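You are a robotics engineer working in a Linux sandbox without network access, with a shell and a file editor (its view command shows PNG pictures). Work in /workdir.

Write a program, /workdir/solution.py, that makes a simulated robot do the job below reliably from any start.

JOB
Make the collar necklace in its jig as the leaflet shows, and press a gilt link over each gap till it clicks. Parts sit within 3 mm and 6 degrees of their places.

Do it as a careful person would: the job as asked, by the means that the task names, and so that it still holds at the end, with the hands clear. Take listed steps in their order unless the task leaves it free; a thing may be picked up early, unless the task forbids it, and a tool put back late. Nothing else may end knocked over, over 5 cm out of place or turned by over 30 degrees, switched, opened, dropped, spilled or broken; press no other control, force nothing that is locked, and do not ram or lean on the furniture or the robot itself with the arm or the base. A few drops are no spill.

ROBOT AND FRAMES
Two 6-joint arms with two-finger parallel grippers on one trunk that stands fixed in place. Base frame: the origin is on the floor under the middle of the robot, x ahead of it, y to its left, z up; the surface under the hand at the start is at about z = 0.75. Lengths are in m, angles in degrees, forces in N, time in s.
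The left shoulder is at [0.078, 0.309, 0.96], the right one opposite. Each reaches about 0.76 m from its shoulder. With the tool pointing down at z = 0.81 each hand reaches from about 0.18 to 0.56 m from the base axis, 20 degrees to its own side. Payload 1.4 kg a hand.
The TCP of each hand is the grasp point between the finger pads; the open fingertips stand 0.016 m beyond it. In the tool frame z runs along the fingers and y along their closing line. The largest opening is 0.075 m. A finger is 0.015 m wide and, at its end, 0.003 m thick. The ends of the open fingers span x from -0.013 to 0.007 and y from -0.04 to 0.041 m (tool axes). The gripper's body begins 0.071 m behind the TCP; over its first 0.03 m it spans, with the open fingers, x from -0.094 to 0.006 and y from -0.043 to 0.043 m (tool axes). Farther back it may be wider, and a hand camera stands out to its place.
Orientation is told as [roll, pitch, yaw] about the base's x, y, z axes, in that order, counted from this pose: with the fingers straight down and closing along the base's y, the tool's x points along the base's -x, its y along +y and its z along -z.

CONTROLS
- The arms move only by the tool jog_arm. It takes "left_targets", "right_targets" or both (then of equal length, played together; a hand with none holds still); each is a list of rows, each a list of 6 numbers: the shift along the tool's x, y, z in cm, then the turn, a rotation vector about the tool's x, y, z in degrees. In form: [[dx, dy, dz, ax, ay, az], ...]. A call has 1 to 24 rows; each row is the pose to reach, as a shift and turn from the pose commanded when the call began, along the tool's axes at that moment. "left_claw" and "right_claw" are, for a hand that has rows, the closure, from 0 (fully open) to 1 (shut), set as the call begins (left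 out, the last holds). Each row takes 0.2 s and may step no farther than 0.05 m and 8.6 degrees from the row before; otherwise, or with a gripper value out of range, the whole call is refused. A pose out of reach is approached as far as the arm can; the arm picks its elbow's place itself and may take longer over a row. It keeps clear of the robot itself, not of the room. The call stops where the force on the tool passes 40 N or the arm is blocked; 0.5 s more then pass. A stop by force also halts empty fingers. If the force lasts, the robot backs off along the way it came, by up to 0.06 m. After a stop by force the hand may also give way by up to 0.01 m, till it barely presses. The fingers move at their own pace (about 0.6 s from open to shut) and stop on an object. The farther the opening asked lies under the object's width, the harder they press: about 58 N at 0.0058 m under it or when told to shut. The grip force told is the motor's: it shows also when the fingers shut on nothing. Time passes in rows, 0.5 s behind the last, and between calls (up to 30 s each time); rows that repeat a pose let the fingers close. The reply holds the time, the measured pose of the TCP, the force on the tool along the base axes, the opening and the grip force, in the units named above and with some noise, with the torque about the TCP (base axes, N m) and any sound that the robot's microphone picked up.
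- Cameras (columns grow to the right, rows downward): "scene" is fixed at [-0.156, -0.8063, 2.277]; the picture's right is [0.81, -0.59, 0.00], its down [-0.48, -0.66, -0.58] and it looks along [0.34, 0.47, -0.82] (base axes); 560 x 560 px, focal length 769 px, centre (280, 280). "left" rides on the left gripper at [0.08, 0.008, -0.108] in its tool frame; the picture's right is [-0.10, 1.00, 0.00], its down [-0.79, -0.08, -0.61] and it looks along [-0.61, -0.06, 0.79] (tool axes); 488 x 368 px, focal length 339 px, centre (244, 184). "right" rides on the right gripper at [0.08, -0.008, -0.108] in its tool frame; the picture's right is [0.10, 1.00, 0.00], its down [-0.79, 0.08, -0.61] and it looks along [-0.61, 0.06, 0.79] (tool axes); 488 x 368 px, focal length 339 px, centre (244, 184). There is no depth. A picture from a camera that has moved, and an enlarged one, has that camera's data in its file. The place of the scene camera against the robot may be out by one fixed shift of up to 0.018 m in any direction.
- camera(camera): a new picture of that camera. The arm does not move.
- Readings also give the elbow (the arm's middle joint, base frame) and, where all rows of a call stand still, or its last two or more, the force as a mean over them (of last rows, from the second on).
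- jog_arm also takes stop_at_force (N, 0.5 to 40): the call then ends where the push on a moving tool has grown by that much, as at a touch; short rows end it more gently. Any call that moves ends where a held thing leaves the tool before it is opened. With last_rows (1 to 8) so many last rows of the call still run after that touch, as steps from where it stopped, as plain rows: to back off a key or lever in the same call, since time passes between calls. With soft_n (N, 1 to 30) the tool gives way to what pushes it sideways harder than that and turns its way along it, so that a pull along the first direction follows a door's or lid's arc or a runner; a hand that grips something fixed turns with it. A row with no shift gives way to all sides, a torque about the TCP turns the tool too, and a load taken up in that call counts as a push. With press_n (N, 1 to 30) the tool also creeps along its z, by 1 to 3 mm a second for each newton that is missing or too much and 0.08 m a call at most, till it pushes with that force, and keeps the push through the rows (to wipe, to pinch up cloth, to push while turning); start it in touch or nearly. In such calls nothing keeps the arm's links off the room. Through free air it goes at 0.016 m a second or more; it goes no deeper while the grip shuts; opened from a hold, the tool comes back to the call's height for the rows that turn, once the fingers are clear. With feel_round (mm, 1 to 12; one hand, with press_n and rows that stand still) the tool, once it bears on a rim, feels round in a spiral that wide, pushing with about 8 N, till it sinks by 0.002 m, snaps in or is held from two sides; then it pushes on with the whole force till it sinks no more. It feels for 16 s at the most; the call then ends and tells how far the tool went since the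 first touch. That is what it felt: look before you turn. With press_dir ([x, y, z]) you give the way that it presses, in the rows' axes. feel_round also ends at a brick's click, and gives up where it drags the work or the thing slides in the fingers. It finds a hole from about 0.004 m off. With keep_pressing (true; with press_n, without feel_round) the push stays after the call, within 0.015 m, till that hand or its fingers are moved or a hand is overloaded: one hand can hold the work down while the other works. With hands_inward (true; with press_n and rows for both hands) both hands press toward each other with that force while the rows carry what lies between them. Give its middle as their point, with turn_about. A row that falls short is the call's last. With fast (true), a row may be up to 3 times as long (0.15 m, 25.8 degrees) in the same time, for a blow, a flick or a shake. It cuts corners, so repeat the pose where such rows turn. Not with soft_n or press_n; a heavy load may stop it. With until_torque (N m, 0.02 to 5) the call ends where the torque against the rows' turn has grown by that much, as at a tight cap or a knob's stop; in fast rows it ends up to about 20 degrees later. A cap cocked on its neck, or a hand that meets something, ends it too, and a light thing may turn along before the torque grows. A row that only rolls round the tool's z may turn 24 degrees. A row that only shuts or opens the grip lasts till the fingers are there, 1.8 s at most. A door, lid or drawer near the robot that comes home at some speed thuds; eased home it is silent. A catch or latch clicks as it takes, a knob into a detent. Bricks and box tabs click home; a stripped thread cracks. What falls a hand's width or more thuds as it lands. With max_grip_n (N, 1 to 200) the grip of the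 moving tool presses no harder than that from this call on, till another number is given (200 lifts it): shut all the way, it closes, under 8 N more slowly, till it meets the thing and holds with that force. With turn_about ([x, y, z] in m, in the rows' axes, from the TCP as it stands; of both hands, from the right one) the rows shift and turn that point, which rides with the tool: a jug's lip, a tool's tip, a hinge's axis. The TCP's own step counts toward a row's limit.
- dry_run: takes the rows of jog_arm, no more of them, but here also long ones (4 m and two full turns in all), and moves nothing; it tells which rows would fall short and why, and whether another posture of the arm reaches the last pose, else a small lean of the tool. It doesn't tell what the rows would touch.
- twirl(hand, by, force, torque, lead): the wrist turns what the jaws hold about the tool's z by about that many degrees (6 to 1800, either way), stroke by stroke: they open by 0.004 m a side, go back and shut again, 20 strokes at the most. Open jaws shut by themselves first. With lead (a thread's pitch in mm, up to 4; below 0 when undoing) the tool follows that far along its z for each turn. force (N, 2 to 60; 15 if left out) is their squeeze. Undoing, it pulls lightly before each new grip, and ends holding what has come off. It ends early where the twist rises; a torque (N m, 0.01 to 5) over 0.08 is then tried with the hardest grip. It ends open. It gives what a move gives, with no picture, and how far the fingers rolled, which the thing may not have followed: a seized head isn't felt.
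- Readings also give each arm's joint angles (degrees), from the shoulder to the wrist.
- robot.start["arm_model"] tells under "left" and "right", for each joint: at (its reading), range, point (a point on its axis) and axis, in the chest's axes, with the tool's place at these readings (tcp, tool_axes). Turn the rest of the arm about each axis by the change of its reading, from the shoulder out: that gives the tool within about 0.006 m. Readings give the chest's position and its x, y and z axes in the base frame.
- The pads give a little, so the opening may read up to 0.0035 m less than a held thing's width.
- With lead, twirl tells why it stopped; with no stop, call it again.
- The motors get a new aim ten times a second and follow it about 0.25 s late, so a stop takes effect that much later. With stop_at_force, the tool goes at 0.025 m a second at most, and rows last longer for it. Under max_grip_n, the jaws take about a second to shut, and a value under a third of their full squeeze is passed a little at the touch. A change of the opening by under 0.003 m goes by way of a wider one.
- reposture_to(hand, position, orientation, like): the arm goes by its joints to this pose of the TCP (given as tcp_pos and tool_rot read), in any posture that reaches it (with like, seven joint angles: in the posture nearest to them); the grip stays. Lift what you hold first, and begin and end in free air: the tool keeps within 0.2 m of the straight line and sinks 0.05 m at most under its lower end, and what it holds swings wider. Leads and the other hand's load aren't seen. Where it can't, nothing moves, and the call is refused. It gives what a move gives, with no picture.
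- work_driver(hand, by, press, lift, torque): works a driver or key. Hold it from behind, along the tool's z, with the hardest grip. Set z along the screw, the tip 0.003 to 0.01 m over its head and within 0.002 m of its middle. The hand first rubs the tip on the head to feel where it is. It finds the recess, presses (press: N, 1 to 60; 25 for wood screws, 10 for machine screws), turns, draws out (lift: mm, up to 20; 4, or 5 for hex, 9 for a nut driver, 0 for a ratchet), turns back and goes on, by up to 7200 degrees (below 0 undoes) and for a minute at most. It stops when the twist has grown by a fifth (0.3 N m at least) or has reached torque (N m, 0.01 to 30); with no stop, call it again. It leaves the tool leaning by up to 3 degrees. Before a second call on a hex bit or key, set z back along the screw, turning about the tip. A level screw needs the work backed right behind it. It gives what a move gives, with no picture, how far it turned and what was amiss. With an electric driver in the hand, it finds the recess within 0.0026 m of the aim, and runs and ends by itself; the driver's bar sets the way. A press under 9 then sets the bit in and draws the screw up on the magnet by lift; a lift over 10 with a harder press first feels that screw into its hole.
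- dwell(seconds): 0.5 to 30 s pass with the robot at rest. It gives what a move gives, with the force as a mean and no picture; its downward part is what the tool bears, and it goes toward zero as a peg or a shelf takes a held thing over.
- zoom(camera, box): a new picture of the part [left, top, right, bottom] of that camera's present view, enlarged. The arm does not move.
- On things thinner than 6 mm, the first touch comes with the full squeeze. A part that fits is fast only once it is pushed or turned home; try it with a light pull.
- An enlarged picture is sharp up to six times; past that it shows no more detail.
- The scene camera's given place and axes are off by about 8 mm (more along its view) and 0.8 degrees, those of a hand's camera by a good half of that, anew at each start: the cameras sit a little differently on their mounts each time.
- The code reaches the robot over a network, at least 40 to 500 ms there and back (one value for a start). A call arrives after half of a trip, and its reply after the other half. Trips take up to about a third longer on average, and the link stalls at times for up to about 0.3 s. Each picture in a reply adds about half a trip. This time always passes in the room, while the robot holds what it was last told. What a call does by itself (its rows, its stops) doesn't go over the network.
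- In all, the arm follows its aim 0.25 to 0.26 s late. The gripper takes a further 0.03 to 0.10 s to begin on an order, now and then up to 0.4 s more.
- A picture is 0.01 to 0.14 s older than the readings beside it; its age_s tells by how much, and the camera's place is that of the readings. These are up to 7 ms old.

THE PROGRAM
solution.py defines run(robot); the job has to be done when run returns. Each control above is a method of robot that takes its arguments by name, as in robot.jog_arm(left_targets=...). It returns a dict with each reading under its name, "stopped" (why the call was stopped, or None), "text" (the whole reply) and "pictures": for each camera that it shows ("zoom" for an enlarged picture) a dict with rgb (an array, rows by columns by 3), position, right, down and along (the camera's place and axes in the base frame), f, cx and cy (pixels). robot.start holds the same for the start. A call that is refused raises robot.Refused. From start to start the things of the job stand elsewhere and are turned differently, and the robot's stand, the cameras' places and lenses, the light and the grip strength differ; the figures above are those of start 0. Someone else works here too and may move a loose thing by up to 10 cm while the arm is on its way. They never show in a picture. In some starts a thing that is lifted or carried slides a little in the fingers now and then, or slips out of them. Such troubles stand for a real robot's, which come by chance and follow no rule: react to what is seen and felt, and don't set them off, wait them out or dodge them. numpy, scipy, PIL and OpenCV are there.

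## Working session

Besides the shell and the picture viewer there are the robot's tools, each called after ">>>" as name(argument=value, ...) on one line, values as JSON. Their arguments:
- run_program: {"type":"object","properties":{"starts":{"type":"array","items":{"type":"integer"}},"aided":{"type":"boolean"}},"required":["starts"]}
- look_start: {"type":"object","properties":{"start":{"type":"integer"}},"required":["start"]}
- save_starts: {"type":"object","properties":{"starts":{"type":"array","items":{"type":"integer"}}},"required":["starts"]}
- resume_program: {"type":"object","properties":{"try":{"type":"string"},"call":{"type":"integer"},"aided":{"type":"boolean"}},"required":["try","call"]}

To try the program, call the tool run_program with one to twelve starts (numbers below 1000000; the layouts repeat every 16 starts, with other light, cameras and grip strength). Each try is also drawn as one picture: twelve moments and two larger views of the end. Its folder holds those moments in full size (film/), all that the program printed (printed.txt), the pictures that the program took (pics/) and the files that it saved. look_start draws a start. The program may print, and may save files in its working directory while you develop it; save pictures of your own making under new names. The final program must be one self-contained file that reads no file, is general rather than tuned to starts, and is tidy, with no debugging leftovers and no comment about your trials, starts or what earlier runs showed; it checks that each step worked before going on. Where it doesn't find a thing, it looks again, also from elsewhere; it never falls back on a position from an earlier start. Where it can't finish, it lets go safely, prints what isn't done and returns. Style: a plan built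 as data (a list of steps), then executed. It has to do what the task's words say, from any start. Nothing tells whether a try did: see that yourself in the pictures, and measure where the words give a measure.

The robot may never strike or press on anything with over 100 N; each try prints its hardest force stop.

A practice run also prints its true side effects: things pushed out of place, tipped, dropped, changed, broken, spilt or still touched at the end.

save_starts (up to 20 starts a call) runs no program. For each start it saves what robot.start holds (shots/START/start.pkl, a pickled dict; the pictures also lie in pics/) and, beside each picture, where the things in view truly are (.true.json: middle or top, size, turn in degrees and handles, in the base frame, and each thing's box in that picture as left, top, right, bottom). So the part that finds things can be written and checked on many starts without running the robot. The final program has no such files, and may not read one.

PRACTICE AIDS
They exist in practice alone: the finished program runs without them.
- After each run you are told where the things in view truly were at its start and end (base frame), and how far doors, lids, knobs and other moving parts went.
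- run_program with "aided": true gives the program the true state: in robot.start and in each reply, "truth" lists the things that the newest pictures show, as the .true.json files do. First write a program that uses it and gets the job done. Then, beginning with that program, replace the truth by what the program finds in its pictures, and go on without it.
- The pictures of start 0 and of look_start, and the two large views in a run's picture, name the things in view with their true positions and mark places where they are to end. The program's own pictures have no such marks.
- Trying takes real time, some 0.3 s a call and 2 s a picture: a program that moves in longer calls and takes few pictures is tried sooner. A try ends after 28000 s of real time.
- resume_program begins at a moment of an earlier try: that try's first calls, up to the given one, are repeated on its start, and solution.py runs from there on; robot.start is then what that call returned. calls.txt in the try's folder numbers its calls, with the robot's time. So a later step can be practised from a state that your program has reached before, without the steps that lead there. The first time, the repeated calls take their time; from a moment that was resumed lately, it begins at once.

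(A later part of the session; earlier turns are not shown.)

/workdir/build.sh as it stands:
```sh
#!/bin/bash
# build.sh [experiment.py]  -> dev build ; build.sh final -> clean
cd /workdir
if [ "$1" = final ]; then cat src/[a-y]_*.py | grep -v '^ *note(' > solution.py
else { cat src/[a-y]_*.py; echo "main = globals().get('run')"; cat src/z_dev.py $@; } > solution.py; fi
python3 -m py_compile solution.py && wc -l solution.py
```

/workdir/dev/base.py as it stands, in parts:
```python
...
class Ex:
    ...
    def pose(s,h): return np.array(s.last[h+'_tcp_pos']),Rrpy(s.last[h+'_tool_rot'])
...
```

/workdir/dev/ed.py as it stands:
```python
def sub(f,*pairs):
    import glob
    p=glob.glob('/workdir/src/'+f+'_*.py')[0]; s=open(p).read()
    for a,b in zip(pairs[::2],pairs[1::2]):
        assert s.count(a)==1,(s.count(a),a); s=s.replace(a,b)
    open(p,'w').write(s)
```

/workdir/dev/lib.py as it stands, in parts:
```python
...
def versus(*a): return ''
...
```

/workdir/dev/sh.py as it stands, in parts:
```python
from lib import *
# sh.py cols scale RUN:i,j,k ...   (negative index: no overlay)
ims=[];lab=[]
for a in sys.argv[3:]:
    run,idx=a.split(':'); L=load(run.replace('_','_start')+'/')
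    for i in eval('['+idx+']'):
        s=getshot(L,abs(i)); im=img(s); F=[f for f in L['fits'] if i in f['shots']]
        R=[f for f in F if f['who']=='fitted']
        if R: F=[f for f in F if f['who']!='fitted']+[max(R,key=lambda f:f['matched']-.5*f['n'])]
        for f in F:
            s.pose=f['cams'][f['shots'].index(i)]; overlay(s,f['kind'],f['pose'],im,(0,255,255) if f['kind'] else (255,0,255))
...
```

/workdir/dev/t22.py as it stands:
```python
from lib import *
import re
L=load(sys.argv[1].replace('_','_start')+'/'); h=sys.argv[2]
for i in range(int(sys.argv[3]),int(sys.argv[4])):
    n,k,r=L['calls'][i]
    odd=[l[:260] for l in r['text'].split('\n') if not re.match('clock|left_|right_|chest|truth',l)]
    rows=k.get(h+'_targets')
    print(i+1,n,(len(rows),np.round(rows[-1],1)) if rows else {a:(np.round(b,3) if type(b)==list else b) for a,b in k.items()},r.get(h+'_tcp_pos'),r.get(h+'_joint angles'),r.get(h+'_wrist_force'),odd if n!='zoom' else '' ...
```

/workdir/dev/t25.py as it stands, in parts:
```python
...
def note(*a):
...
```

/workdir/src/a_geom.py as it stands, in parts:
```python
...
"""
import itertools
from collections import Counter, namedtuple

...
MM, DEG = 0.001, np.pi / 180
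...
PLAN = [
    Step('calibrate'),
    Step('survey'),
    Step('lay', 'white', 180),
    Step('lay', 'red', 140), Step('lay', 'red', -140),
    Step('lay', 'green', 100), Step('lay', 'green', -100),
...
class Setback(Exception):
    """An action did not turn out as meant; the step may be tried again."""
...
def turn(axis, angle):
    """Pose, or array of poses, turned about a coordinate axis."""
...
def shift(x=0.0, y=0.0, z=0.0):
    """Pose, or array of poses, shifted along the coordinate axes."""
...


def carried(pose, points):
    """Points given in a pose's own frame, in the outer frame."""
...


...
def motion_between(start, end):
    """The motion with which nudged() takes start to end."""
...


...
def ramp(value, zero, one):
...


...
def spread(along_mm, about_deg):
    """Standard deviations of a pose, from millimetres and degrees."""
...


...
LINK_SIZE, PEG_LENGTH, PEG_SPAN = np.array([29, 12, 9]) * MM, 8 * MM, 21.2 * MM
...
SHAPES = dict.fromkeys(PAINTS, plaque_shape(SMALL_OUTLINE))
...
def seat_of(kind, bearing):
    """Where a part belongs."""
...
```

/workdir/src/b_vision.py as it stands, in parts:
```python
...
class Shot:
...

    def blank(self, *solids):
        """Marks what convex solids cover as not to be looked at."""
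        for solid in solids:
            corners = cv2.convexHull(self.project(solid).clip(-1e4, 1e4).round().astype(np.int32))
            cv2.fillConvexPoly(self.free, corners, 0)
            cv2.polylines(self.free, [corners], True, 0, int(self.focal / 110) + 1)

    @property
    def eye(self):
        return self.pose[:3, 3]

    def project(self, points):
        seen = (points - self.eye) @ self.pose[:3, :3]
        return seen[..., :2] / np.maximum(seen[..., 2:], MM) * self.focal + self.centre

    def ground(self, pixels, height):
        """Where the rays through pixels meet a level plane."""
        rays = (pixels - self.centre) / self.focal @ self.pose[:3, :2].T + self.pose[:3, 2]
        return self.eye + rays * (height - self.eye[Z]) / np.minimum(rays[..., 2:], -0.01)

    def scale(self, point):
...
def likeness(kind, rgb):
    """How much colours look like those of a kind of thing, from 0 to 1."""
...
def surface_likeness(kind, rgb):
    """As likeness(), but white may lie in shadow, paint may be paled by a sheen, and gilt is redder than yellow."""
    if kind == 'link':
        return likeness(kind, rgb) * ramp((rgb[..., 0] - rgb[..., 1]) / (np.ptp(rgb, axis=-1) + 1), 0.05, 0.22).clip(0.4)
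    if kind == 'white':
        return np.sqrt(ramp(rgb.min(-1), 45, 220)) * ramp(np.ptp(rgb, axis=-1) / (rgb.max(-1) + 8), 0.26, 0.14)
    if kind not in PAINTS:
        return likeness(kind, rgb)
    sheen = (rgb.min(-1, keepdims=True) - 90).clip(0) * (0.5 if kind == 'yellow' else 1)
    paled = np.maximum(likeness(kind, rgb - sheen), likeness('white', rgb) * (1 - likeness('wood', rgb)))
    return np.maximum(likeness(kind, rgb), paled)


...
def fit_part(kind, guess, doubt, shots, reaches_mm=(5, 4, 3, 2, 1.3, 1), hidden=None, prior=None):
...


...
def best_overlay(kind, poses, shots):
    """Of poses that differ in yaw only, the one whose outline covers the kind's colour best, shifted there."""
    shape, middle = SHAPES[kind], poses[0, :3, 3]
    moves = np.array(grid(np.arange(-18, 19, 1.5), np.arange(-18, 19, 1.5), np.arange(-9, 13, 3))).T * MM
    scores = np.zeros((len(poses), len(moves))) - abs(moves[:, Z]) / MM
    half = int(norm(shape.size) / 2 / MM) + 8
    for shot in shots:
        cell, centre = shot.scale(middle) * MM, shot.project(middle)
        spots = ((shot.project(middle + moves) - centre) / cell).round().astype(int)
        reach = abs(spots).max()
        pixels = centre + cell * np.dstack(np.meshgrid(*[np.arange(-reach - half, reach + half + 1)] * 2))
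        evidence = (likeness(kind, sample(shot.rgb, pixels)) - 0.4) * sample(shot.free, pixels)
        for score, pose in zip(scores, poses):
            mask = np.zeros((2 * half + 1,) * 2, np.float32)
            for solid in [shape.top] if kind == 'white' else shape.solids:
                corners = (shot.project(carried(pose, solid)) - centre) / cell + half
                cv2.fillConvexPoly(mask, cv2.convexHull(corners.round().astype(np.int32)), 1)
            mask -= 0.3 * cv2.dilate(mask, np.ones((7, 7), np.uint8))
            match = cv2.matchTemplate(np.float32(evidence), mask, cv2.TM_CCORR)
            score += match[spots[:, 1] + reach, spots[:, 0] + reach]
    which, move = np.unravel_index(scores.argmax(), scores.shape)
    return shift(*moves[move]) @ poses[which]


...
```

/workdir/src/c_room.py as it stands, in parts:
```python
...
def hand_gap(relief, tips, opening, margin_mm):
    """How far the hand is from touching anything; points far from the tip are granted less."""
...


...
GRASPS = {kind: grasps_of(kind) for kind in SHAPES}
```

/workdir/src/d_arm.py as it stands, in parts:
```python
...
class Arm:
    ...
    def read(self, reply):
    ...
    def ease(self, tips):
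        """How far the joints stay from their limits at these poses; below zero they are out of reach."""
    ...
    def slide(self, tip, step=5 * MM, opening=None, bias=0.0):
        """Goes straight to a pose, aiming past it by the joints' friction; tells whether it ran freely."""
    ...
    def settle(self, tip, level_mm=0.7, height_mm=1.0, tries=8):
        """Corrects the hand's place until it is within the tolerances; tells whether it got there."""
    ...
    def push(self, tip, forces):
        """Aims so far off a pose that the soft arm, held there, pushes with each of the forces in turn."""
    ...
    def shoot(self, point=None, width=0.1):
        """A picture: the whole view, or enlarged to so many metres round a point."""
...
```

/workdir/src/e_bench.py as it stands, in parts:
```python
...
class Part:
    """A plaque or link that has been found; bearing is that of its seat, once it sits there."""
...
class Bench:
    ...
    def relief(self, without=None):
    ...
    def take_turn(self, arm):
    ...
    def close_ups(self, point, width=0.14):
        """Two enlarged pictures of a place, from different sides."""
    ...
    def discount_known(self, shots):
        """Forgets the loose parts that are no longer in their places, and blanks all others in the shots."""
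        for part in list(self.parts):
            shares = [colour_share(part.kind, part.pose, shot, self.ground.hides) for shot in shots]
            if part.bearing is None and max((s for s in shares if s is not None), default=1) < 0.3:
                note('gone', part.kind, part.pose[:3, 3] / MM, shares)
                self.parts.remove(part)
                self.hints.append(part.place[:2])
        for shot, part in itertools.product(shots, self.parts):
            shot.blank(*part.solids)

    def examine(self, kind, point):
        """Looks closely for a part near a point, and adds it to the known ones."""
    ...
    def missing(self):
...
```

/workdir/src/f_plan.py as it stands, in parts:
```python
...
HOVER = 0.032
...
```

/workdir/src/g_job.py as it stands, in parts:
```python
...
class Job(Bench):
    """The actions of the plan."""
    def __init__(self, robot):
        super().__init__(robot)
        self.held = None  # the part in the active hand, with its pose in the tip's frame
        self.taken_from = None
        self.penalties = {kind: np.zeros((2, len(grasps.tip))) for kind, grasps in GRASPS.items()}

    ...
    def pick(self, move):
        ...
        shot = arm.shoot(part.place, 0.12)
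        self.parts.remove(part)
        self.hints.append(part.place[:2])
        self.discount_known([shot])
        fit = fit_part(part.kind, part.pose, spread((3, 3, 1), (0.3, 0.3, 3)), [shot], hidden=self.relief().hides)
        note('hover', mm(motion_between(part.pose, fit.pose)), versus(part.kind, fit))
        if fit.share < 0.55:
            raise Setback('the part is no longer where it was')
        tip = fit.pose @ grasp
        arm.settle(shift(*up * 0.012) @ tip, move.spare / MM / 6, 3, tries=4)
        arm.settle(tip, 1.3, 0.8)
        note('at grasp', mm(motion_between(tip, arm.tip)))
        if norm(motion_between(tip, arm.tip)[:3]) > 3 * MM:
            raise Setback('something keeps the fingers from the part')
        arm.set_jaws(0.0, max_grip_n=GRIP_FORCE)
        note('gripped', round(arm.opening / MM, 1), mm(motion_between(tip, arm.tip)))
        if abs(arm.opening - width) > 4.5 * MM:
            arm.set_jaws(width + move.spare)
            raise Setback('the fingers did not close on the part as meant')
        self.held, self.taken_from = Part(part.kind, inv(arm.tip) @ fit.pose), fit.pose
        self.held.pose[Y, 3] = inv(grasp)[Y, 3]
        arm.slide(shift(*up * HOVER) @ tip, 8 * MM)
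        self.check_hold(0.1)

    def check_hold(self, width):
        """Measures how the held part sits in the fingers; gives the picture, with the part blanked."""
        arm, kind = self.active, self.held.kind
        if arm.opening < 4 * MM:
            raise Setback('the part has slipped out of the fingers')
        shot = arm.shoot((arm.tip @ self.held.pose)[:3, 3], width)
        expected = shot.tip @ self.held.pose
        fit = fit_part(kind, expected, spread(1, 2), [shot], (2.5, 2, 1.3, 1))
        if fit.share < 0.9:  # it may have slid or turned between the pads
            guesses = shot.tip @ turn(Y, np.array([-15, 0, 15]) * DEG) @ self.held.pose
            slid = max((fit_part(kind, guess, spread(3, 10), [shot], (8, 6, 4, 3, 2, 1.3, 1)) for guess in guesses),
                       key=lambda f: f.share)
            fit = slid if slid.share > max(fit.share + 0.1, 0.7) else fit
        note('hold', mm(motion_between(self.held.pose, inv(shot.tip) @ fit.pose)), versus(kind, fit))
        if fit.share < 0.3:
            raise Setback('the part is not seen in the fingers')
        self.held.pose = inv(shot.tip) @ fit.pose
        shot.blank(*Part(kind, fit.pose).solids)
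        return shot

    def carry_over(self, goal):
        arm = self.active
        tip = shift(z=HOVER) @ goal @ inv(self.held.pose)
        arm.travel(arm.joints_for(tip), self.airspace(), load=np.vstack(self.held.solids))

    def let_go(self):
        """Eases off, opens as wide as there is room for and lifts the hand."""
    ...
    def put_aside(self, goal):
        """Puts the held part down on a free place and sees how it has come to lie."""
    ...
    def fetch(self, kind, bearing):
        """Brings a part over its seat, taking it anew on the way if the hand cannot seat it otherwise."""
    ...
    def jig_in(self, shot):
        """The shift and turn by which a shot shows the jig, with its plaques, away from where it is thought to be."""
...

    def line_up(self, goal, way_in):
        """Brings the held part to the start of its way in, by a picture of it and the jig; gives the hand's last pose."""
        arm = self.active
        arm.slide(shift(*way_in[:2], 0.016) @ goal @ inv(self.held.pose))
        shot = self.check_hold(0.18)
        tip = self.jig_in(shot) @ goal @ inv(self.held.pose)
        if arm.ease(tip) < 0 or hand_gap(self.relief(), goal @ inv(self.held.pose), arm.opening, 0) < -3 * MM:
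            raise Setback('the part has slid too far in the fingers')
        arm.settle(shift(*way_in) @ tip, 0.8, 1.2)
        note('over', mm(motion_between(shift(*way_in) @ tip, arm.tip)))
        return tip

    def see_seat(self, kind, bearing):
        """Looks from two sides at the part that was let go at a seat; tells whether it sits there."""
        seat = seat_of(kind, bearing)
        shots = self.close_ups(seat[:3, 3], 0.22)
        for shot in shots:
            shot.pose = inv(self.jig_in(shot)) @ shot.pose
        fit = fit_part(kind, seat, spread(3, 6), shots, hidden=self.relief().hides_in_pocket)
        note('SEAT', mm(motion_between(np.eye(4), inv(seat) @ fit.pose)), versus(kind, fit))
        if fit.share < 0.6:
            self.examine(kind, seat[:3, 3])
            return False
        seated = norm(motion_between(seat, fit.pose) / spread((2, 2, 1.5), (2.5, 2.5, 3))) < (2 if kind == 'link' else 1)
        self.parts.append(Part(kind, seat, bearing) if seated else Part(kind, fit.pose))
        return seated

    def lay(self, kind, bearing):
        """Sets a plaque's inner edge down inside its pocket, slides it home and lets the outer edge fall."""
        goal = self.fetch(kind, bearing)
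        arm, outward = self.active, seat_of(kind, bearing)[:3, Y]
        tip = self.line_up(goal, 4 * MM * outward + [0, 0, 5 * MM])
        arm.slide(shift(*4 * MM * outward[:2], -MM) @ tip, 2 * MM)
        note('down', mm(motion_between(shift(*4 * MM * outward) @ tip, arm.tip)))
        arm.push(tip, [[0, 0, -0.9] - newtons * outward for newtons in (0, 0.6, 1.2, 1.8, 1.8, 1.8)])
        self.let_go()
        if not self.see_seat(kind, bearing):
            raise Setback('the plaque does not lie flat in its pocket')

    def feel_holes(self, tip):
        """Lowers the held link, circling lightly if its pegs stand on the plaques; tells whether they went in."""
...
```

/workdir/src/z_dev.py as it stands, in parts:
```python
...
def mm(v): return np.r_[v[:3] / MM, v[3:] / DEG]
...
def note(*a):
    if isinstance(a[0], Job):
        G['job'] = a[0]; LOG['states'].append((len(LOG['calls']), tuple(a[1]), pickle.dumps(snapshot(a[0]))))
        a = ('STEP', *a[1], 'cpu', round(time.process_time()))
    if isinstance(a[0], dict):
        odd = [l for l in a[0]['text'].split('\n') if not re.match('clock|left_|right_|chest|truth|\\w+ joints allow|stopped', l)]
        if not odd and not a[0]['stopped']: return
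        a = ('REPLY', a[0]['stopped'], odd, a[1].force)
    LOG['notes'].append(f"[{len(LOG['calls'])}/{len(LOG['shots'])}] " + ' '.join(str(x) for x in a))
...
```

```bash
cd /workdir/dev; python3 - <<'E'
from ed import sub
sub('a','import itertools\n','import copy\nimport itertools\n')
sub('b','''    @property
    def eye(self):''','''    def seen_from(self, frame):
        """The same picture, with the camera's pose told in another frame."""
        shot = copy.copy(self)
        shot.pose = inv(frame) @ self.pose
        return shot

    @property
    def eye(self):''',
'''            evidence = (likeness(kind, sample''','''            evidence = (likeness(kind, sample''',
'''    """As likeness(), but white may lie in shadow, paint may be paled by a sheen, and gilt is redder than yellow."""
    if kind == 'link':
        return likeness(kind, rgb) * ramp((rgb[..., 0] - rgb[..., 1]) / (np.ptp(rgb, axis=-1) + 1), 0.05, 0.22).clip(0.4)''',
'''    """As likeness(), but white may lie in shadow, paint may be paled by a sheen, and gilt is redder than yellow."""
    if kind == 'link':
        redness = (rgb[..., 0] - rgb[..., 1]) / (np.ptp(rgb, axis=-1) + 1)
        return likeness(kind, rgb) * ramp(redness, 0.05, 0.22).clip(0.4)''')
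sub('e','''        """Forgets the loose parts that are no longer in their places, and blanks all others in the shots."""''',
'''        """Forgets the loose parts that are no longer in their places, and blanks the known ones in the shots."""''',
'''        for shot, part in itertools.product(shots, self.parts):
            shot.blank(*part.solids)

    def examine''','''        self.blank_known(shots)

    def blank_known(self, shots):
        """Seated parts stay in view unless their like is sought, since something may have fallen on them."""
        for shot, part in itertools.product(shots, self.parts):
            if part.bearing is None or part.kind in self.missing():
                shot.blank(*part.solids)

    def examine''','''            for shot, part in itertools.product(shots, self.parts):
                shot.blank(*part.solids)
''','''            self.blank_known(shots)
''')
p='/workdir/src/g_job.py'; s=open(p).read()
a=s.index('    def check_hold'); b=s.index('    def carry_over')
s=s[:a]+'''    def check_hold(self, width):
        """Measures how the held part sits in the fingers; gives the picture, with the part blanked."""
        arm, kind, before = self.active, self.held.kind, self.held.pose
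        if arm.opening < 4 * MM:
            raise Setback('the part has slipped out of the fingers')
        shot = arm.shoot((arm.tip @ before)[:3, 3], width)
        views = [shot.seen_from(shot.tip)]
        fit = fit_part(kind, before, spread((1, 0.5, 1), (1, 2, 1)), views, (2.5, 2, 1.3, 1))
        if fit.share < 0.9:  # it may have slid or turned between the pads
            slid = max((fit_part(kind, guess, spread((3, 0.5, 3), (1, 8, 1)), views, (8, 6, 4, 3, 2, 1.3, 1))
                        for guess in turn(Y, np.array([0, -15, 15]) * DEG) @ before), key=lambda f: f.matched)
            fit = slid if slid.matched > 1.12 * fit.matched and slid.share > max(fit.share, 0.65) else fit
        note('hold', mm(motion_between(before, fit.pose)), versus(kind, fit._replace(pose=shot.tip @ fit.pose)))
        if fit.share < 0.3:
            raise Setback('the part is not seen in the fingers')
        self.held.pose = fit.pose
        shot.blank(*Part(kind, shot.tip @ fit.pose).solids)
        return shot

'''+s[b:]
a=s.index('    def line_up')
s=s[:a]+'''    def line_up(self, goal, way_in):
        """Brings the held part to the start of its way in, by a picture of it and the jig; gives the hand's last pose."""
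        arm = self.active
        arm.slide(shift(*way_in[:2], HOVER) @ goal @ inv(self.held.pose))
        shot = self.check_hold(0.18)
        tip = self.jig_in(shot) @ goal @ inv(self.held.pose)
        if arm.ease(tip) < 0 or hand_gap(self.relief(), goal @ inv(self.held.pose), arm.opening, 0) < -3 * MM:
            raise Setback('the part has slid too far in the fingers')
        arm.settle(shift(*way_in) @ tip, 0.8, 1.2)
        note('over', mm(motion_between(shift(*way_in) @ tip, arm.tip)))
        return tip

    def see_seat(self, kind, bearing, tolerance):
        """Looks from two sides at the part that was let go at a seat; tells whether it sits there."""
        seat, corners = seat_of(kind, bearing), SHAPES[kind].solids[0]
        shots = [shot.seen_from(self.jig_in(shot)) for shot in self.close_ups(seat[:3, 3], 0.22)]
        fit = fit_part(kind, seat, spread(3, 5), shots, hidden=self.relief().hides_in_pocket)
        note('SEAT', mm(motion_between(np.eye(4), inv(seat) @ fit.pose)), versus(kind, fit))
        seated = fit.share > 0.5 and norm(carried(fit.pose, corners) - carried(seat, corners), axis=1).max() < tolerance
        return seated, fit

    def lay(self, kind, bearing):
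        """Sets a plaque's inner edge down inside its pocket, slides it home and lets the outer edge fall."""
        goal, seat = self.fetch(kind, bearing), seat_of(kind, bearing)
        arm, sideways, outward = self.active, seat[:3, X], seat[:3, Y]
        tip = self.line_up(goal, 4 * MM * outward + [0, 0, 5 * MM])
        arm.slide(shift(*4 * MM * outward[:2], -MM) @ tip, 2 * MM)
        note('down', mm(motion_between(shift(*4 * MM * outward) @ tip, arm.tip)))
        shove = -np.outer([0.4, 0.7, 1, 1, 1, 1, 1], outward) + np.outer([0, 0.25, 0.25, -0.25, -0.25, 0, 0], sideways)
        for newtons in (1.6, 3.5):
            if (tip - arm.tip)[:3, 3] @ outward < 3 * MM:
                arm.push(tip, newtons * shove - [0, 0, 0.6])
        self.let_go()
        seated, fit = self.see_seat(kind, bearing, 2.2 * MM)
        self.enter(kind, bearing, seated, fit)

    def enter(self, kind, bearing, seated, fit):
        if seated:
            self.parts.append(Part(kind, seat_of(kind, bearing), bearing))
            return
        if fit.share > 0.7:
            self.parts.append(Part(kind, fit.pose))
        else:
            self.examine(kind, seat_of(kind, bearing)[:3, 3])
        raise Setback('the part does not sit in its place')

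    def feel_holes(self, tip):
        """Lowers the held link, circling lightly if its pegs stand on the plaques; tells whether they went in."""
        arm, rows = self.active, np.arange(24)
        arm.slide(shift(z=3 * MM) @ tip, 1.5 * MM)
        note('down', mm(motion_between(tip, arm.tip)))
        if arm.tip[Z, 3] - tip[Z, 3] > 4 * MM:
            sway = np.interp(rows, (0, 12, 22), (0.1, 0.7, 0))
            arm.push(shift(z=6 * MM) @ tip, np.c_[sway * np.cos(rows), sway * np.sin(rows), -0.7 - 0.04 * rows])
        return arm.tip[Z, 3] - tip[Z, 3] < 4 * MM

    def press_home(self):
        """Presses down, harder if need be; tells whether there was a click."""
        arm, clicks, start = self.active, self.active.clicks, self.active.tip
        for depth in (0.02, 0.035):
            if arm.clicks == clicks:
                arm.slide(shift(z=-depth) @ start, 4 * MM)
                note('pressed', mm(motion_between(start, arm.tip)), arm.force)

    def join(self, kind, bearing):
        """Puts a link's pegs into the holes beside a gap and presses it till it clicks."""
        goal = self.fetch(kind, bearing)
        arm, clicks = self.active, self.active.clicks
        if not any(self.feel_holes(self.line_up(goal, (0, 0, PEG_LENGTH + 2 * MM))) or arm.clicks > clicks
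                   for _ in range(3)):
            raise Setback('the pegs do not find the holes')
        self.press_home()
        self.let_go()
        seated, fit = self.see_seat(kind, bearing, 3 * MM)
        self.enter(kind, bearing, seated or arm.clicks > clicks, fit)

    def withdraw(self):
        self.take_turn(None)

    def recover(self):
        """Gets the hand empty and clear after a setback; a part that is still held goes back to where it came from."""
        arm = self.active
        if self.held and arm.opening > 4 * MM:
            taken = self.last_move.part
            back = Part(taken.kind, taken.pose @ GRASPS[taken.kind].tip[self.last_move.grasp] @ self.held.pose)
            self.put_aside(shift(z=taken.bottom - back.bottom) @ back.pose)
        elif self.held:
            self.held = None
            self.hints.append(arm.tip[:2, 3])

    def shun_last_grasp(self):
        move, self.last_move = self.last_move, None
        if move:
            tips = GRASPS[move.part.kind].tip
            alike = norm((tips - tips[move.grasp])[:, :3, :3], axis=(1, 2)) < 0.15
            self.penalties[move.part.kind][self.arms.index(move.arm), alike] += 1


def run(robot):
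    job = Job(robot)
    for step in PLAN:
        note(job, step)
        for _ in range(5):
            try:
                job.recover()
                job.shun_last_grasp()
                getattr(job, step.action)(*(value for value in step[1:] if value is not None))
                job.last_move = None
                break
            except (Setback, robot.Refused) as setback:
                note('SETBACK', *step, setback)
        else:
            return
'''
open(p,'w').write(s)
sub('g','self.taken_from = None','self.last_move = None','''        self.held, self.taken_from = Part(part.kind, inv(arm.tip) @ fit.pose), fit.pose
''','''        self.held, part.pose = Part(part.kind, inv(arm.tip) @ fit.pose), fit.pose
''','''        tip = fit.pose @ grasp
''','''        tip, self.last_move = fit.pose @ grasp, move
''')
sub('e','''    @property
    def solids(self):''','''    @property
    def bottom(self):
        return np.vstack(self.solids)[:, Z].min()

    @property
    def solids(self):''')
E
cd ..; ./build.sh
```

```text
1575 solution.py
Traceback (most recent call last):
  File "<stdin>", line 3, in <module>
  File "/workdir/dev/ed.py", line 5, in sub
    assert s.count(a)==1,(s.count(a),a); s=s.replace(a,b)
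           ^^^^^^^^^^^^^
AssertionError: (0, '            evidence = (likeness(kind, sample')
```

>>> run_program(starts=[0,2,6,7], aided=true)

```text
start 0: the program ran to its end; ended at 1054 s after 638 calls; force stops 1, the hardest at 40 N; side effects: none; picture: runs/016_start0/film.png
truly, at the start (base frame, m): centre plaque middle [0.335, -0.347, 0.763], turned -108.0 degrees; painted plaque middle [0.397, 0.357, 0.763], turned -82.0 degrees; painted plaque middle [0.566, 0.23, 0.763], turned -95.0 degrees; painted plaque middle [0.296, 0.336, 0.763], turned -46.0 degrees; painted plaque middle [0.471, 0.211, 0.763], turned -101.0 degrees; painted plaque middle [0.411, 0.19, 0.763], turned 90.0 degrees; painted plaque middle [0.498, 0.335, 0.763], turned 36.0 degrees; painted plaque middle [0.327, 0.197, 0.763], turned -94.0 degrees; painted plaque middle [0.59, 0.367, 0.763], turned 97.0 degrees; gilt link middle [0.571, -0.235, 0.767], turned -19.0 degrees; gilt link middle [0.627, -0.252, 0.758], turned -97.0 degrees; gilt link middle [0.626, -0.283, 0.758], turned -156.0 degrees; gilt link middle [0.461, -0.227, 0.766], turned -61.0 degrees; gilt link middle [0.305, -0.165, 0.766], turned -122.0 degrees; gilt link middle [0.48, -0.299, 0.768], turned -173.0 degrees; gilt link middle [0.335, -0.233, 0.766], turned 169.0 degrees
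truly, at the end (base frame, m): centre plaque middle [0.37, 0.0, 0.775], turned 90.0 degrees; painted plaque middle [0.401, 0.051, 0.775], turned 49.0 degrees; painted plaque middle [0.448, -0.077, 0.775], turned 170.0 degrees; painted plaque middle [0.5, -0.068, 0.775], turned -150.0 degrees; painted plaque middle [0.535, 0.027, 0.775], turned -69.0 degrees; painted plaque middle [0.535, -0.027, 0.775], turned -110.0 degrees; painted plaque middle [0.5, 0.068, 0.775], turned -30.0 degrees; painted plaque middle [0.448, 0.078, 0.775], turned 10.0 degrees; painted plaque middle [0.401, -0.05, 0.775], turned 130.0 degrees; gilt link middle [0.571, -0.235, 0.767], turned -19.0 degrees; gilt link middle [0.627, -0.252, 0.758], turned -97.0 degrees; gilt link middle [0.626, -0.283, 0.758], turned -156.0 degrees; gilt link middle [0.461, -0.227, 0.766], turned -61.0 degrees; gilt link middle [0.305, -0.165, 0.766], turned -122.0 degrees; gilt link middle [0.48, -0.299, 0.768], turned -174.0 degrees; gilt link middle [0.335, -0.233, 0.766], turned 169.0 degrees

start 2: the program ran to its end; ended at 2065 s after 1097 calls; force stops 0; side effects: collar link is still touched; picture: runs/016_start2/film.png
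truly, at the start (base frame, m): centre plaque middle [0.258, -0.36, 0.763], turned 1.0 degrees; painted plaque middle [0.447, 0.09, 0.763], turned 90.0 degrees; painted plaque middle [0.281, 0.178, 0.763], turned 157.0 degrees; painted plaque middle [0.392, 0.177, 0.763], turned -138.0 degrees; painted plaque middle [0.311, 0.09, 0.763], turned 90.0 degrees; painted plaque middle [0.394, 0.279, 0.762], turned -35.0 degrees; painted plaque middle [0.179, -0.075, 0.761], turned -91.0 degrees; painted plaque middle [0.487, 0.247, 0.763], turned -112.0 degrees; gilt link middle [0.515, -0.355, 0.758], turned -46.0 degrees; gilt link middle [0.412, -0.367, 0.766], turned -90.0 degrees; gilt link middle [0.313, -0.499, 0.758], turned 124.0 degrees; gilt link middle [0.392, -0.454, 0.766], turned -162.0 degrees; gilt link middle [0.241, -0.424, 0.766], turned 41.0 degrees; gilt link middle [0.272, -0.273, 0.766], turned 10.0 degrees; gilt link middle [0.352, -0.284, 0.766], turned -110.0 degrees; necklace jig middle [0.361, -0.1, 0.765], turned -90.0 degrees
truly, at the end (base frame, m): centre plaque middle [0.271, -0.101, 0.775], turned 90.0 degrees; painted plaque middle [0.301, -0.151, 0.775], turned 130.0 degrees; painted plaque middle [0.348, -0.023, 0.775], turned 10.0 degrees; painted plaque middle [0.4, -0.169, 0.775], turned -150.0 degrees; painted plaque middle [0.436, -0.128, 0.775], turned -110.0 degrees; painted plaque middle [0.436, -0.074, 0.775], turned -70.0 degrees; painted plaque middle [0.401, -0.032, 0.775], turned -30.0 degrees; painted plaque middle [0.347, -0.179, 0.775], turned 170.0 degrees; painted plaque middle [0.301, -0.05, 0.775], turned 50.0 degrees; gilt link middle [0.323, -0.035, 0.783], turned 50.0 degrees; gilt link middle [0.307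, -0.346, 0.766], turned -118.0 degrees; gilt link middle [0.437, -0.101, 0.783], turned -70.0 degrees; gilt link middle [0.42, -0.15, 0.783], turned 69.0 degrees; gilt link middle [0.29, -0.075, 0.783], turned -89.0 degrees; gilt link middle [0.42, -0.052, 0.783], turned 151.0 degrees; gilt link middle [0.374, -0.025, 0.783], turned 10.0 degrees

start 6: the program ran to its end; ended at 1058 s after 610 calls; force stops 0; side effects: collar link is still touched; picture: runs/016_start6/film.png
truly, at the start (base frame, m): centre plaque middle [0.258, -0.284, 0.763], turned 147.0 degrees; painted plaque middle [0.351, 0.352, 0.763], turned 75.0 degrees; painted plaque middle [0.534, 0.284, 0.763], turned -96.0 degrees; painted plaque middle [0.448, 0.383, 0.76], turned 161.0 degrees; painted plaque middle [0.429, 0.19, 0.763], turned 90.0 degrees; painted plaque middle [0.446, 0.305, 0.763], turned -66.0 degrees; painted plaque middle [0.367, 0.274, 0.763], turned -30.0 degrees; painted plaque middle [0.264, 0.377, 0.761], turned 173.0 degrees; painted plaque middle [0.531, 0.362, 0.763], turned 96.0 degrees; gilt link middle [0.501, -0.18, 0.768], turned -70.0 degrees; gilt link middle [0.581, -0.299, 0.758], turned -31.0 degrees; gilt link middle [0.307, -0.209, 0.766], turned 143.0 degrees; gilt link middle [0.427, -0.34, 0.766], turned -107.0 degrees; gilt link middle [0.388, -0.357, 0.766], turned 91.0 degrees; gilt link middle [0.333, -0.35, 0.766], turned -114.0 degrees; gilt link middle [0.247, 0.019, 0.766], turned 153.0 degrees
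truly, at the end (base frame, m): centre plaque middle [0.32, 0.001, 0.775], turned 90.0 degrees; painted plaque middle [0.35, -0.05, 0.775], turned 130.0 degrees; painted plaque middle [0.397, 0.078, 0.775], turned 9.0 degrees; painted plaque middle [0.45, -0.068, 0.775], turned -150.0 degrees; painted plaque middle [0.485, -0.026, 0.775], turned -110.0 degrees; painted plaque middle [0.485, 0.027, 0.775], turned -70.0 degrees; painted plaque middle [0.45, 0.069, 0.775], turned -30.0 degrees; painted plaque middle [0.397, -0.077, 0.775], turned 170.0 degrees; painted plaque middle [0.35, 0.052, 0.775], turned 50.0 degrees; gilt link middle [0.373, 0.067, 0.783], turned 50.0 degrees; gilt link middle [0.307, -0.209, 0.766], turned 143.0 degrees; gilt link middle [0.333, -0.35, 0.766], turned -114.0 degrees; gilt link middle [0.339, 0.027, 0.783], turned -91.0 degrees; gilt link middle [0.372, 0.067, 0.8], turned -131.0 degrees; necklace jig middle [0.41, 0.0, 0.765], turned -90.0 degrees; black project board middle [0.391, 0.0, 0.758], turned -90.0 degrees

start 7: the program ran to its end; ended at 1845 s after 981 calls; force stops 0; side effects: none; picture: runs/016_start7/film.png
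truly, at the start (base frame, m): centre plaque middle [0.356, -0.286, 0.763], turned -98.0 degrees; painted plaque middle [0.441, 0.221, 0.763], turned -9.0 degrees; painted plaque middle [0.597, 0.14, 0.763], turned 90.0 degrees; painted plaque middle [0.362, 0.306, 0.763], turned -105.0 degrees; painted plaque middle [0.488, 0.135, 0.763], turned -38.0 degrees; painted plaque middle [0.436, 0.336, 0.761], turned 32.0 degrees; painted plaque middle [0.52, 0.324, 0.762], turned 175.0 degrees; painted plaque middle [0.393, 0.14, 0.763], turned 90.0 degrees; painted plaque middle [0.573, 0.271, 0.763], turned 1.0 degrees; gilt link middle [0.699, -0.396, 0.761], turned 139.0 degrees; gilt link middle [0.611, -0.208, 0.768], turned -123.0 degrees; gilt link middle [0.676, -0.286, 0.756], turned -74.0 degrees; gilt link middle [0.348, -0.192, 0.766], turned -22.0 degrees; gilt link middle [0.438, -0.301, 0.766], turned 45.0 degrees; gilt link middle [0.509, -0.434, 0.758], turned 164.0 degrees; gilt link middle [0.387, -0.398, 0.766], turned -134.0 degrees
truly, at the end (base frame, m): centre plaque middle [0.42, -0.049, 0.775], turned 90.0 degrees; painted plaque middle [0.45, 0.002, 0.775], turned 51.0 degrees; painted plaque middle [0.497, -0.127, 0.775], turned 170.0 degrees; painted plaque middle [0.551, -0.117, 0.775], turned -150.0 degrees; painted plaque middle [0.585, -0.022, 0.775], turned -70.0 degrees; painted plaque middle [0.585, -0.076, 0.775], turned -110.0 degrees; painted plaque middle [0.55, 0.019, 0.775], turned -30.0 degrees; painted plaque middle [0.497, 0.029, 0.775], turned 10.0 degrees; painted plaque middle [0.45, -0.099, 0.775], turned 130.0 degrees; gilt link middle [0.569, -0.098, 0.783], turned -110.0 degrees; gilt link middle [0.587, -0.049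, 0.784], turned -70.0 degrees; gilt link middle [0.527, -0.115, 0.787], turned 13.0 degrees; gilt link middle [0.439, -0.023, 0.783], turned -90.0 degrees; gilt link middle [0.438, -0.301, 0.766], turned 45.0 degrees; gilt link middle [0.524, 0.026, 0.783], turned -170.0 degrees; gilt link middle [0.473, 0.017, 0.784], turned 50.0 degrees
```

```bash
cd /workdir; grep -E "SETBACK|REPLY [^N]|Error" runs/016_start*/notes.txt | cut -c10-190 | sed 's/.notes.txt//'; tail -22 runs/016_start0/notes.txt | cut -c1-220
```

```text
start0:[208/82] SETBACK lay red -140 the part is no longer where it was
start0:[392/120] REPLY stopped in row 4 (left hand): the force on the tool passed its limit at 40 N (the readings are from after the stop); the commanded pose is now the m
start0:[400/122] SETBACK lay yellow -20 the plaque does not lie flat in its pocket
start0:[454/135] SETBACK join link 160 something keeps the fingers from the part
start0:[548/165] SETBACK join link 120 something keeps the fingers from the part
start0:[593/179] SETBACK join link 120 something keeps the fingers from the part
start0:[638/193] SETBACK join link 120 something keeps the fingers from the part
start2:[277/96] SETBACK lay green 100 the plaque does not lie flat in its pocket
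start2:[467/136] SETBACK lay yellow -20 the plaque does not lie flat in its pocket
start2:[536/153] SETBACK join link 160 the pegs do not find the holes
start2:[1011/261] SETBACK join link -80 the part could not be turned the right way
start2:[1058/271] SETBACK join link -80 the pegs do not find the holes
start2:[1097/279] SETBACK join link -80 the pegs do not find the holes
start6:[540/156] SETBACK join link 120 the link does not sit on the plaques
start6:[543/157] SETBACK join link 120 the part is no longer where it was
start6:[610/173] SETBACK join link 120 the pegs do not find the holes
start7:[342/117] SETBACK lay green -100 the plaque does not lie flat in its pocket
start7:[411/132] SETBACK lay blue 60 the plaque does not lie flat in its pocket
start7:[458/142] SETBACK lay blue -60 the plaque does not lie flat in its pocket
start7:[481/147] SETBACK lay blue -60 the plaque does not lie flat in its pocket
start7:[705/198] SETBACK join link 0 the part has slid too far in the fingers
start7:[929/243] SETBACK join link -80 the pegs do not find the holes
start7:[979/254] SETBACK join link -80 the link does not sit on the plaques
start7:[981/255] SETBACK join link -80 the part is no longer where it was
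[619/190] REPLY None ['stops so far: 1, the hardest at 40 N'] [1.8 0.6 0.1]
[621/191] REPLY None ['stops so far: 1, the hardest at 40 N'] [-0.4 0.1 -1.1]
[622/192] examine link [ 156. -248. 768.] share 0.95/127 at [ 167. -253.4 763.9] tilt 0 err [ 1. -1.4 1.9] yaw -0.4 truetilt 0
[622/192] MOVE link 120 from [-157. -166. 770.] up 1.00 cost 0.3 left g521 w29+14 p-20>-20 final
[623/192] REPLY None ['stops so far: 1, the hardest at 40 N'] [ 2.6 -2.6 2.1]
[624/192] REPLY None ['stops so far: 1, the hardest at 40 N'] [-3.2 7.3 -0.6]
[625/192] REPLY None ['stops so far: 1, the hardest at 40 N'] [-0.9 1.6 -0.8]
[626/193] hover [ 1.6 -0.6 -0.7 0. -0. 0.1] share 0.85/72 at [-155.5 -166.5 769.6] tilt 0 err [ 0.5 -1.5 -0.4] yaw 0.6 truetilt 0
[627/193] REPLY None ['stops so far: 1, the hardest at 40 N'] [ 0.1 -0.8 1.5]
[628/193] REPLY None ['stops so far: 1, the hardest at 40 N'] [-3.1 4.2 0.2]
[629/193] REPLY None ['stops so far: 1, the hardest at 40 N'] [ 2.3 -6.5 -0.1]
[630/193] REPLY None ['stops so far: 1, the hardest at 40 N'] [-0.7 2.5 1.5]
[631/193] REPLY None ['stops so far: 1, the hardest at 40 N'] [-0.2 -1.1 1.2]
[632/193] REPLY None ['stops so far: 1, the hardest at 40 N'] [-5.3 10.2 0.7]
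[633/193] REPLY None ['stops so far: 1, the hardest at 40 N'] [ 2.6 -4.7 0.8]
[634/193] REPLY None ['stops so far: 1, the hardest at 40 N'] [ 2. -3.2 0. ]
[635/193] REPLY None ['stops so far: 1, the hardest at 40 N'] [-2.5 5.4 -0.6]
[636/193] REPLY None ['stops so far: 1, the hardest at 40 N'] [ 0.9 -2.5 -0.4]
[637/193] REPLY None ['stops so far: 1, the hardest at 40 N'] [ 1.4 -1.1 -0.3]
[638/193] REPLY None ['stops so far: 1, the hardest at 40 N'] [ 0.7 -3.8 0.5]
[638/193] at grasp [ 4.5 -4.5 2.1 -1.1 -1.3 0. ]
[638/193] SETBACK join link 120 something keeps the fingers from the part
```

```bash
cd /workdir/dev; sed -i "s/|stopped', l)/|stopped|stops so far', l)/" ../src/z_dev.py; sed -i "s/chest|truth'/chest|truth|\\\\\\\\w+ joints allow|stops so'/" t22.py; python3 t22.py 016_0 left 385 394 | cut -c1-330; grep -E "^\[(3[78].|39.|400)/" ../runs/016_start0/notes.txt | grep -v "REPLY None" | cut -c1-170;  python3 t22.py 016_0 left 624 638 | cut -c1-200; python3 sh.py 3 0.9 016_0:119,192,-192
```

```text
386 jog_arm (2, array([ 0. , -0.4, -0.5,  0.9, -0. , -0.2])) [0.5405, -0.0471, 0.8155] [29.2, 74.3, 0.0, 27.8, 64.1, 81.0, 100.0] [-11.3, 5.7, 0.2] []
387 jog_arm (2, array([-0.3,  0.3,  0.7, -0.7, -0.3, -0.1])) [0.5386, -0.0455, 0.8057] [29.1, 73.9, 0.0, 30.7, 62.1, 81.0, 100.0] [8.7, -4.9, -0.1] []
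388 jog_arm (2, array([-0. ,  0.1, -0.1, -0.2,  0. ,  0.1])) [0.5382, -0.0453, 0.8137] [29.1, 73.6, 0.0, 29.4, 63.7, 81.0, 100.0] [-12.0, 5.7, -0.4] []
389 jog_arm (2, array([-0. , -0. ,  0.1,  0. , -0.1, -0. ])) [0.5389, -0.0459, 0.8098] [29.1, 74.7, 0.0, 28.2, 64.0, 81.0, 100.0] [-8.3, 3.5, 0.0] []
390 jog_arm (2, array([ 0.1, -0. , -0.1,  0.1,  0. ,  0.1])) [0.5359, -0.0445, 0.8094] [29.2, 74.6, 0.0, 28.4, 64.7, 81.0, 100.0] [-1.7, -0.4, 0.1] []
391 jog_arm (2, array([ 0. , -0.1,  0.1,  0.4,  0. ,  0. ])) [0.5362, -0.0446, 0.8092] [29.2, 74.7, 0.0, 28.2, 64.7, 81.0, 99.9] [-6.1, 4.3, 0.0] []
392 jog_arm (4, array([-0.1,  0. ,  0.4,  0.1,  0.1, -0. ])) [0.5313, -0.0422, 0.7998] [29.1, 75.4, 0.0, 28.6, 65.2, 80.6, 99.9] [5.2, -1.8, -1.9] ['stopped in row 4 (left hand): the force on the tool passed its limit at 40 N (the readings are from after the stop); the commanded pose is now the measured one']
393 jog_arm (6, array([ 0.1,  0.8,  0.2, -1. , -0.5,  0.6])) [0.5369, -0.046, 0.8211] [29.4, 71.4, 0.0, 32.3, 62.4, 81.4, 99.7] [0.2, 0.7, 1.6] []
394 jog_arm (2, array([ 0.4, -1.8, -2.2,  4.2,  0.4,  0.4])) [0.5428, -0.0485, 0.8341] [29.3, 69.5, 0.0, 33.8, 60.5, 81.6, 99.7] [-4.1, 2.1, -1.4] []
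[372/117] jig [ 3.4 -3.5 -1.3 0.1 -0.2 -0.1] 320 394
[372/117] jig [ 1.8 -1.7 -0.3 0. 0. -0.1] 141 181
[372/117] SEAT [ 0. 0.1 0.3 -0.3 0.2 0.7] share 0.99/232 at [ 74.1 26.9 775.7] tilt 0 err [ 0.1 -0.1 0.7] yaw -0.3 truetilt 0
[372/117] STEP lay yellow -20 cpu 30
[372/117] MOVE yellow -20 from [-52. 191. 766.] up 1.00 cost 1.7 left g107 w34+14 p10>10 final
[374/118] hover [ 0.4 1.3 -3. 0.1 -0. 0.3] share 1.00/145 at [-52. 192. 762.6] tilt 0 err [-2. 2. -0.4] yaw 0.2 truetilt 0
[376/118] at grasp [ 0.5 -0.6 0.5 -0. 0.1 -0.2]
[377/118] gripped 33.3 [ 0.6 -0.7 -0.2 -0.1 0. -0.1]
[379/119] hold [-0.3 0. 0.6 -0.4 0.7 -0.3] share 0.85/101 at [-52. 193.1 794.1] tilt 1 err [-2. 2.1 -0.9] yaw 0.4 truetilt 0
[383/120] hold [-0.2 -0. 0.5 0.5 -0.6 0. ] share 0.80/100 at [ 79.4 -29. 793.8] tilt 7 err [ 6.4 -6. -2.2] yaw 0.0 truetilt 7
[383/120] jig [ 6.2 -5.6 -0.9 -0.1 -0. -0.1] 148 182
[391/120] over [-5.2 3. -3.1 0.5 0.9 0. ]
[392/120] REPLY stopped in row 4 (left hand): the force on the tool passed its limit at 40 N (the readings are from after the stop); the commanded pose is now the measure
[392/120] down [-11. 5.2 -6.8 1. 2.6 -0. ]
[393/120] push [ 0.4 1. 13.3 0. -0.6 -0.3] [0.2 0.7 1.6]
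[400/122] jig [ 4.3 -4.2 -0.1 -0.1 -0. -0.1] 276 318
[400/122] jig [ 4.3 0.3 3.8 -0.2 -0.2 0.4] 109 217
[400/122] SEAT [ 0.4 5.5 0.8 14.5 -2.9 -0.9] share 0.75/232 at [ 79. -29.1 776.2] tilt 15 err [-0. -0.1 -0.8] yaw -0.2 truetilt 6
[400/122] SETBACK lay yellow -20 the plaque does not lie flat in its pocket
[400/122] MOVE yellow -20 from [ 79. -29. 776.] up 0.97 cost 5.4 right g94 w34+8 p-17>-20 final
625 jog_arm (1, array([ 0.,  0.,  0., -0.,  0., -0.])) [0.298, -0.1943, 0.847] [65.0, 50.8, 0.0, 63.9, 37.0, 95.9, 13.5] [-0.9, 1.6, -0.8] []
626 zoom {'camera': 'left', 'box': array([103,   0, 366, 198])} None None None 
627 jog_arm (7, array([ 0.9, -0.1,  2.2,  0.1,  0.1, -0.2])) [0.2997, -0.1992, 0.8251] [65.2, 53.1, 0.0, 64.9, 33.2, 96.5, 13.5] [0.1, -0.8, 1.5] []
628 jog_arm (3, array([ 0.1,  0.4,  0. , -0.2,  0.4, -0.4])) [0.3019, -0.1975, 0.8242] [64.8, 53.6, 0.0, 63.9, 34.2, 96.0, 13.4] [-3.1, 4.2, 0.2] []
629 jog_arm (3, array([ 0.1, -0.2,  0. ,  0.1,  0.1,  0. ])) [0.2995, -0.1988, 0.8233] [65.0, 53.8, 0.0, 63.9, 34.3, 95.7, 13.7] [2.3, -6.5, -0.1] []
630 jog_arm (3, array([ 0.1, -0.2,  0. ,  0.1,  0.1,  0. ])) [0.298, -0.1987, 0.822] [65.1, 53.9, 0.0, 63.9, 34.4, 95.9, 14.0] [-0.7, 2.5, 1.5] []
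631 jog_arm (4, array([ 0.4,  0.1,  1.1, -0.2, -0.5,  0.3])) [0.3014, -0.1998, 0.8137] [65.1, 54.3, 0.0, 65.4, 31.6, 96.3, 13.7] [-0.2, -1.1, 1.2] []
632 jog_arm (3, array([ 0. ,  0. , -0. ,  0. ,  0.2, -0.2])) [0.3018, -0.1981, 0.8105] [64.8, 54.5, 0.0, 65.6, 31.5, 96.0, 13.6] [-5.3, 10.2, 0.7] []
633 jog_arm (3, array([ 0. , -0. ,  0. ,  0.1,  0.1, -0.1])) [0.3003, -0.2004, 0.8118] [65.0, 54.8, 0.0, 64.7, 32.1, 95.8, 13.6] [2.6, -4.7, 0.8] []
634 jog_arm (3, array([ 0.1, -0.2,  0. ,  0.1,  0.1,  0. ])) [0.2991, -0.1999, 0.8102] [65.1, 54.8, 0.0, 64.9, 32.1, 95.8, 13.8] [2.0, -3.2, 0.0] []
635 jog_arm (3, array([ 0.1, -0.1,  0. ,  0.1,  0.1, -0. ])) [0.2988, -0.1998, 0.8098] [65.0, 55.1, 0.0, 64.4, 32.6, 95.6, 14.0] [-2.5, 5.4, -0.6] []
636 jog_arm (3, array([ 0.1,  0. ,  0.1,  0. ,  0.2, -0.1])) [0.298, -0.1991, 0.806] [65.1, 55.4, 0.0, 64.8, 32.3, 95.6, 14.0] [0.9, -2.5, -0.4] []
637 jog_arm (2, array([ 0. , -0.1,  0. ,  0.1,  0.1, -0.1])) [0.297, -0.1986, 0.8059] [65.2, 55.4, 0.0, 64.6, 32.7, 95.7, 14.0] [1.4, -1.1, -0.3] []
638 jog_arm (2, array([-0. ,  0.2,  0. , -0. ,  0.1, -0.3])) [0.2986, -0.1984, 0.8059] [64.9, 55.4, 0.0, 64.7, 32.4, 95.2, 14.1] [0.7, -3.8, 0.5] []
```

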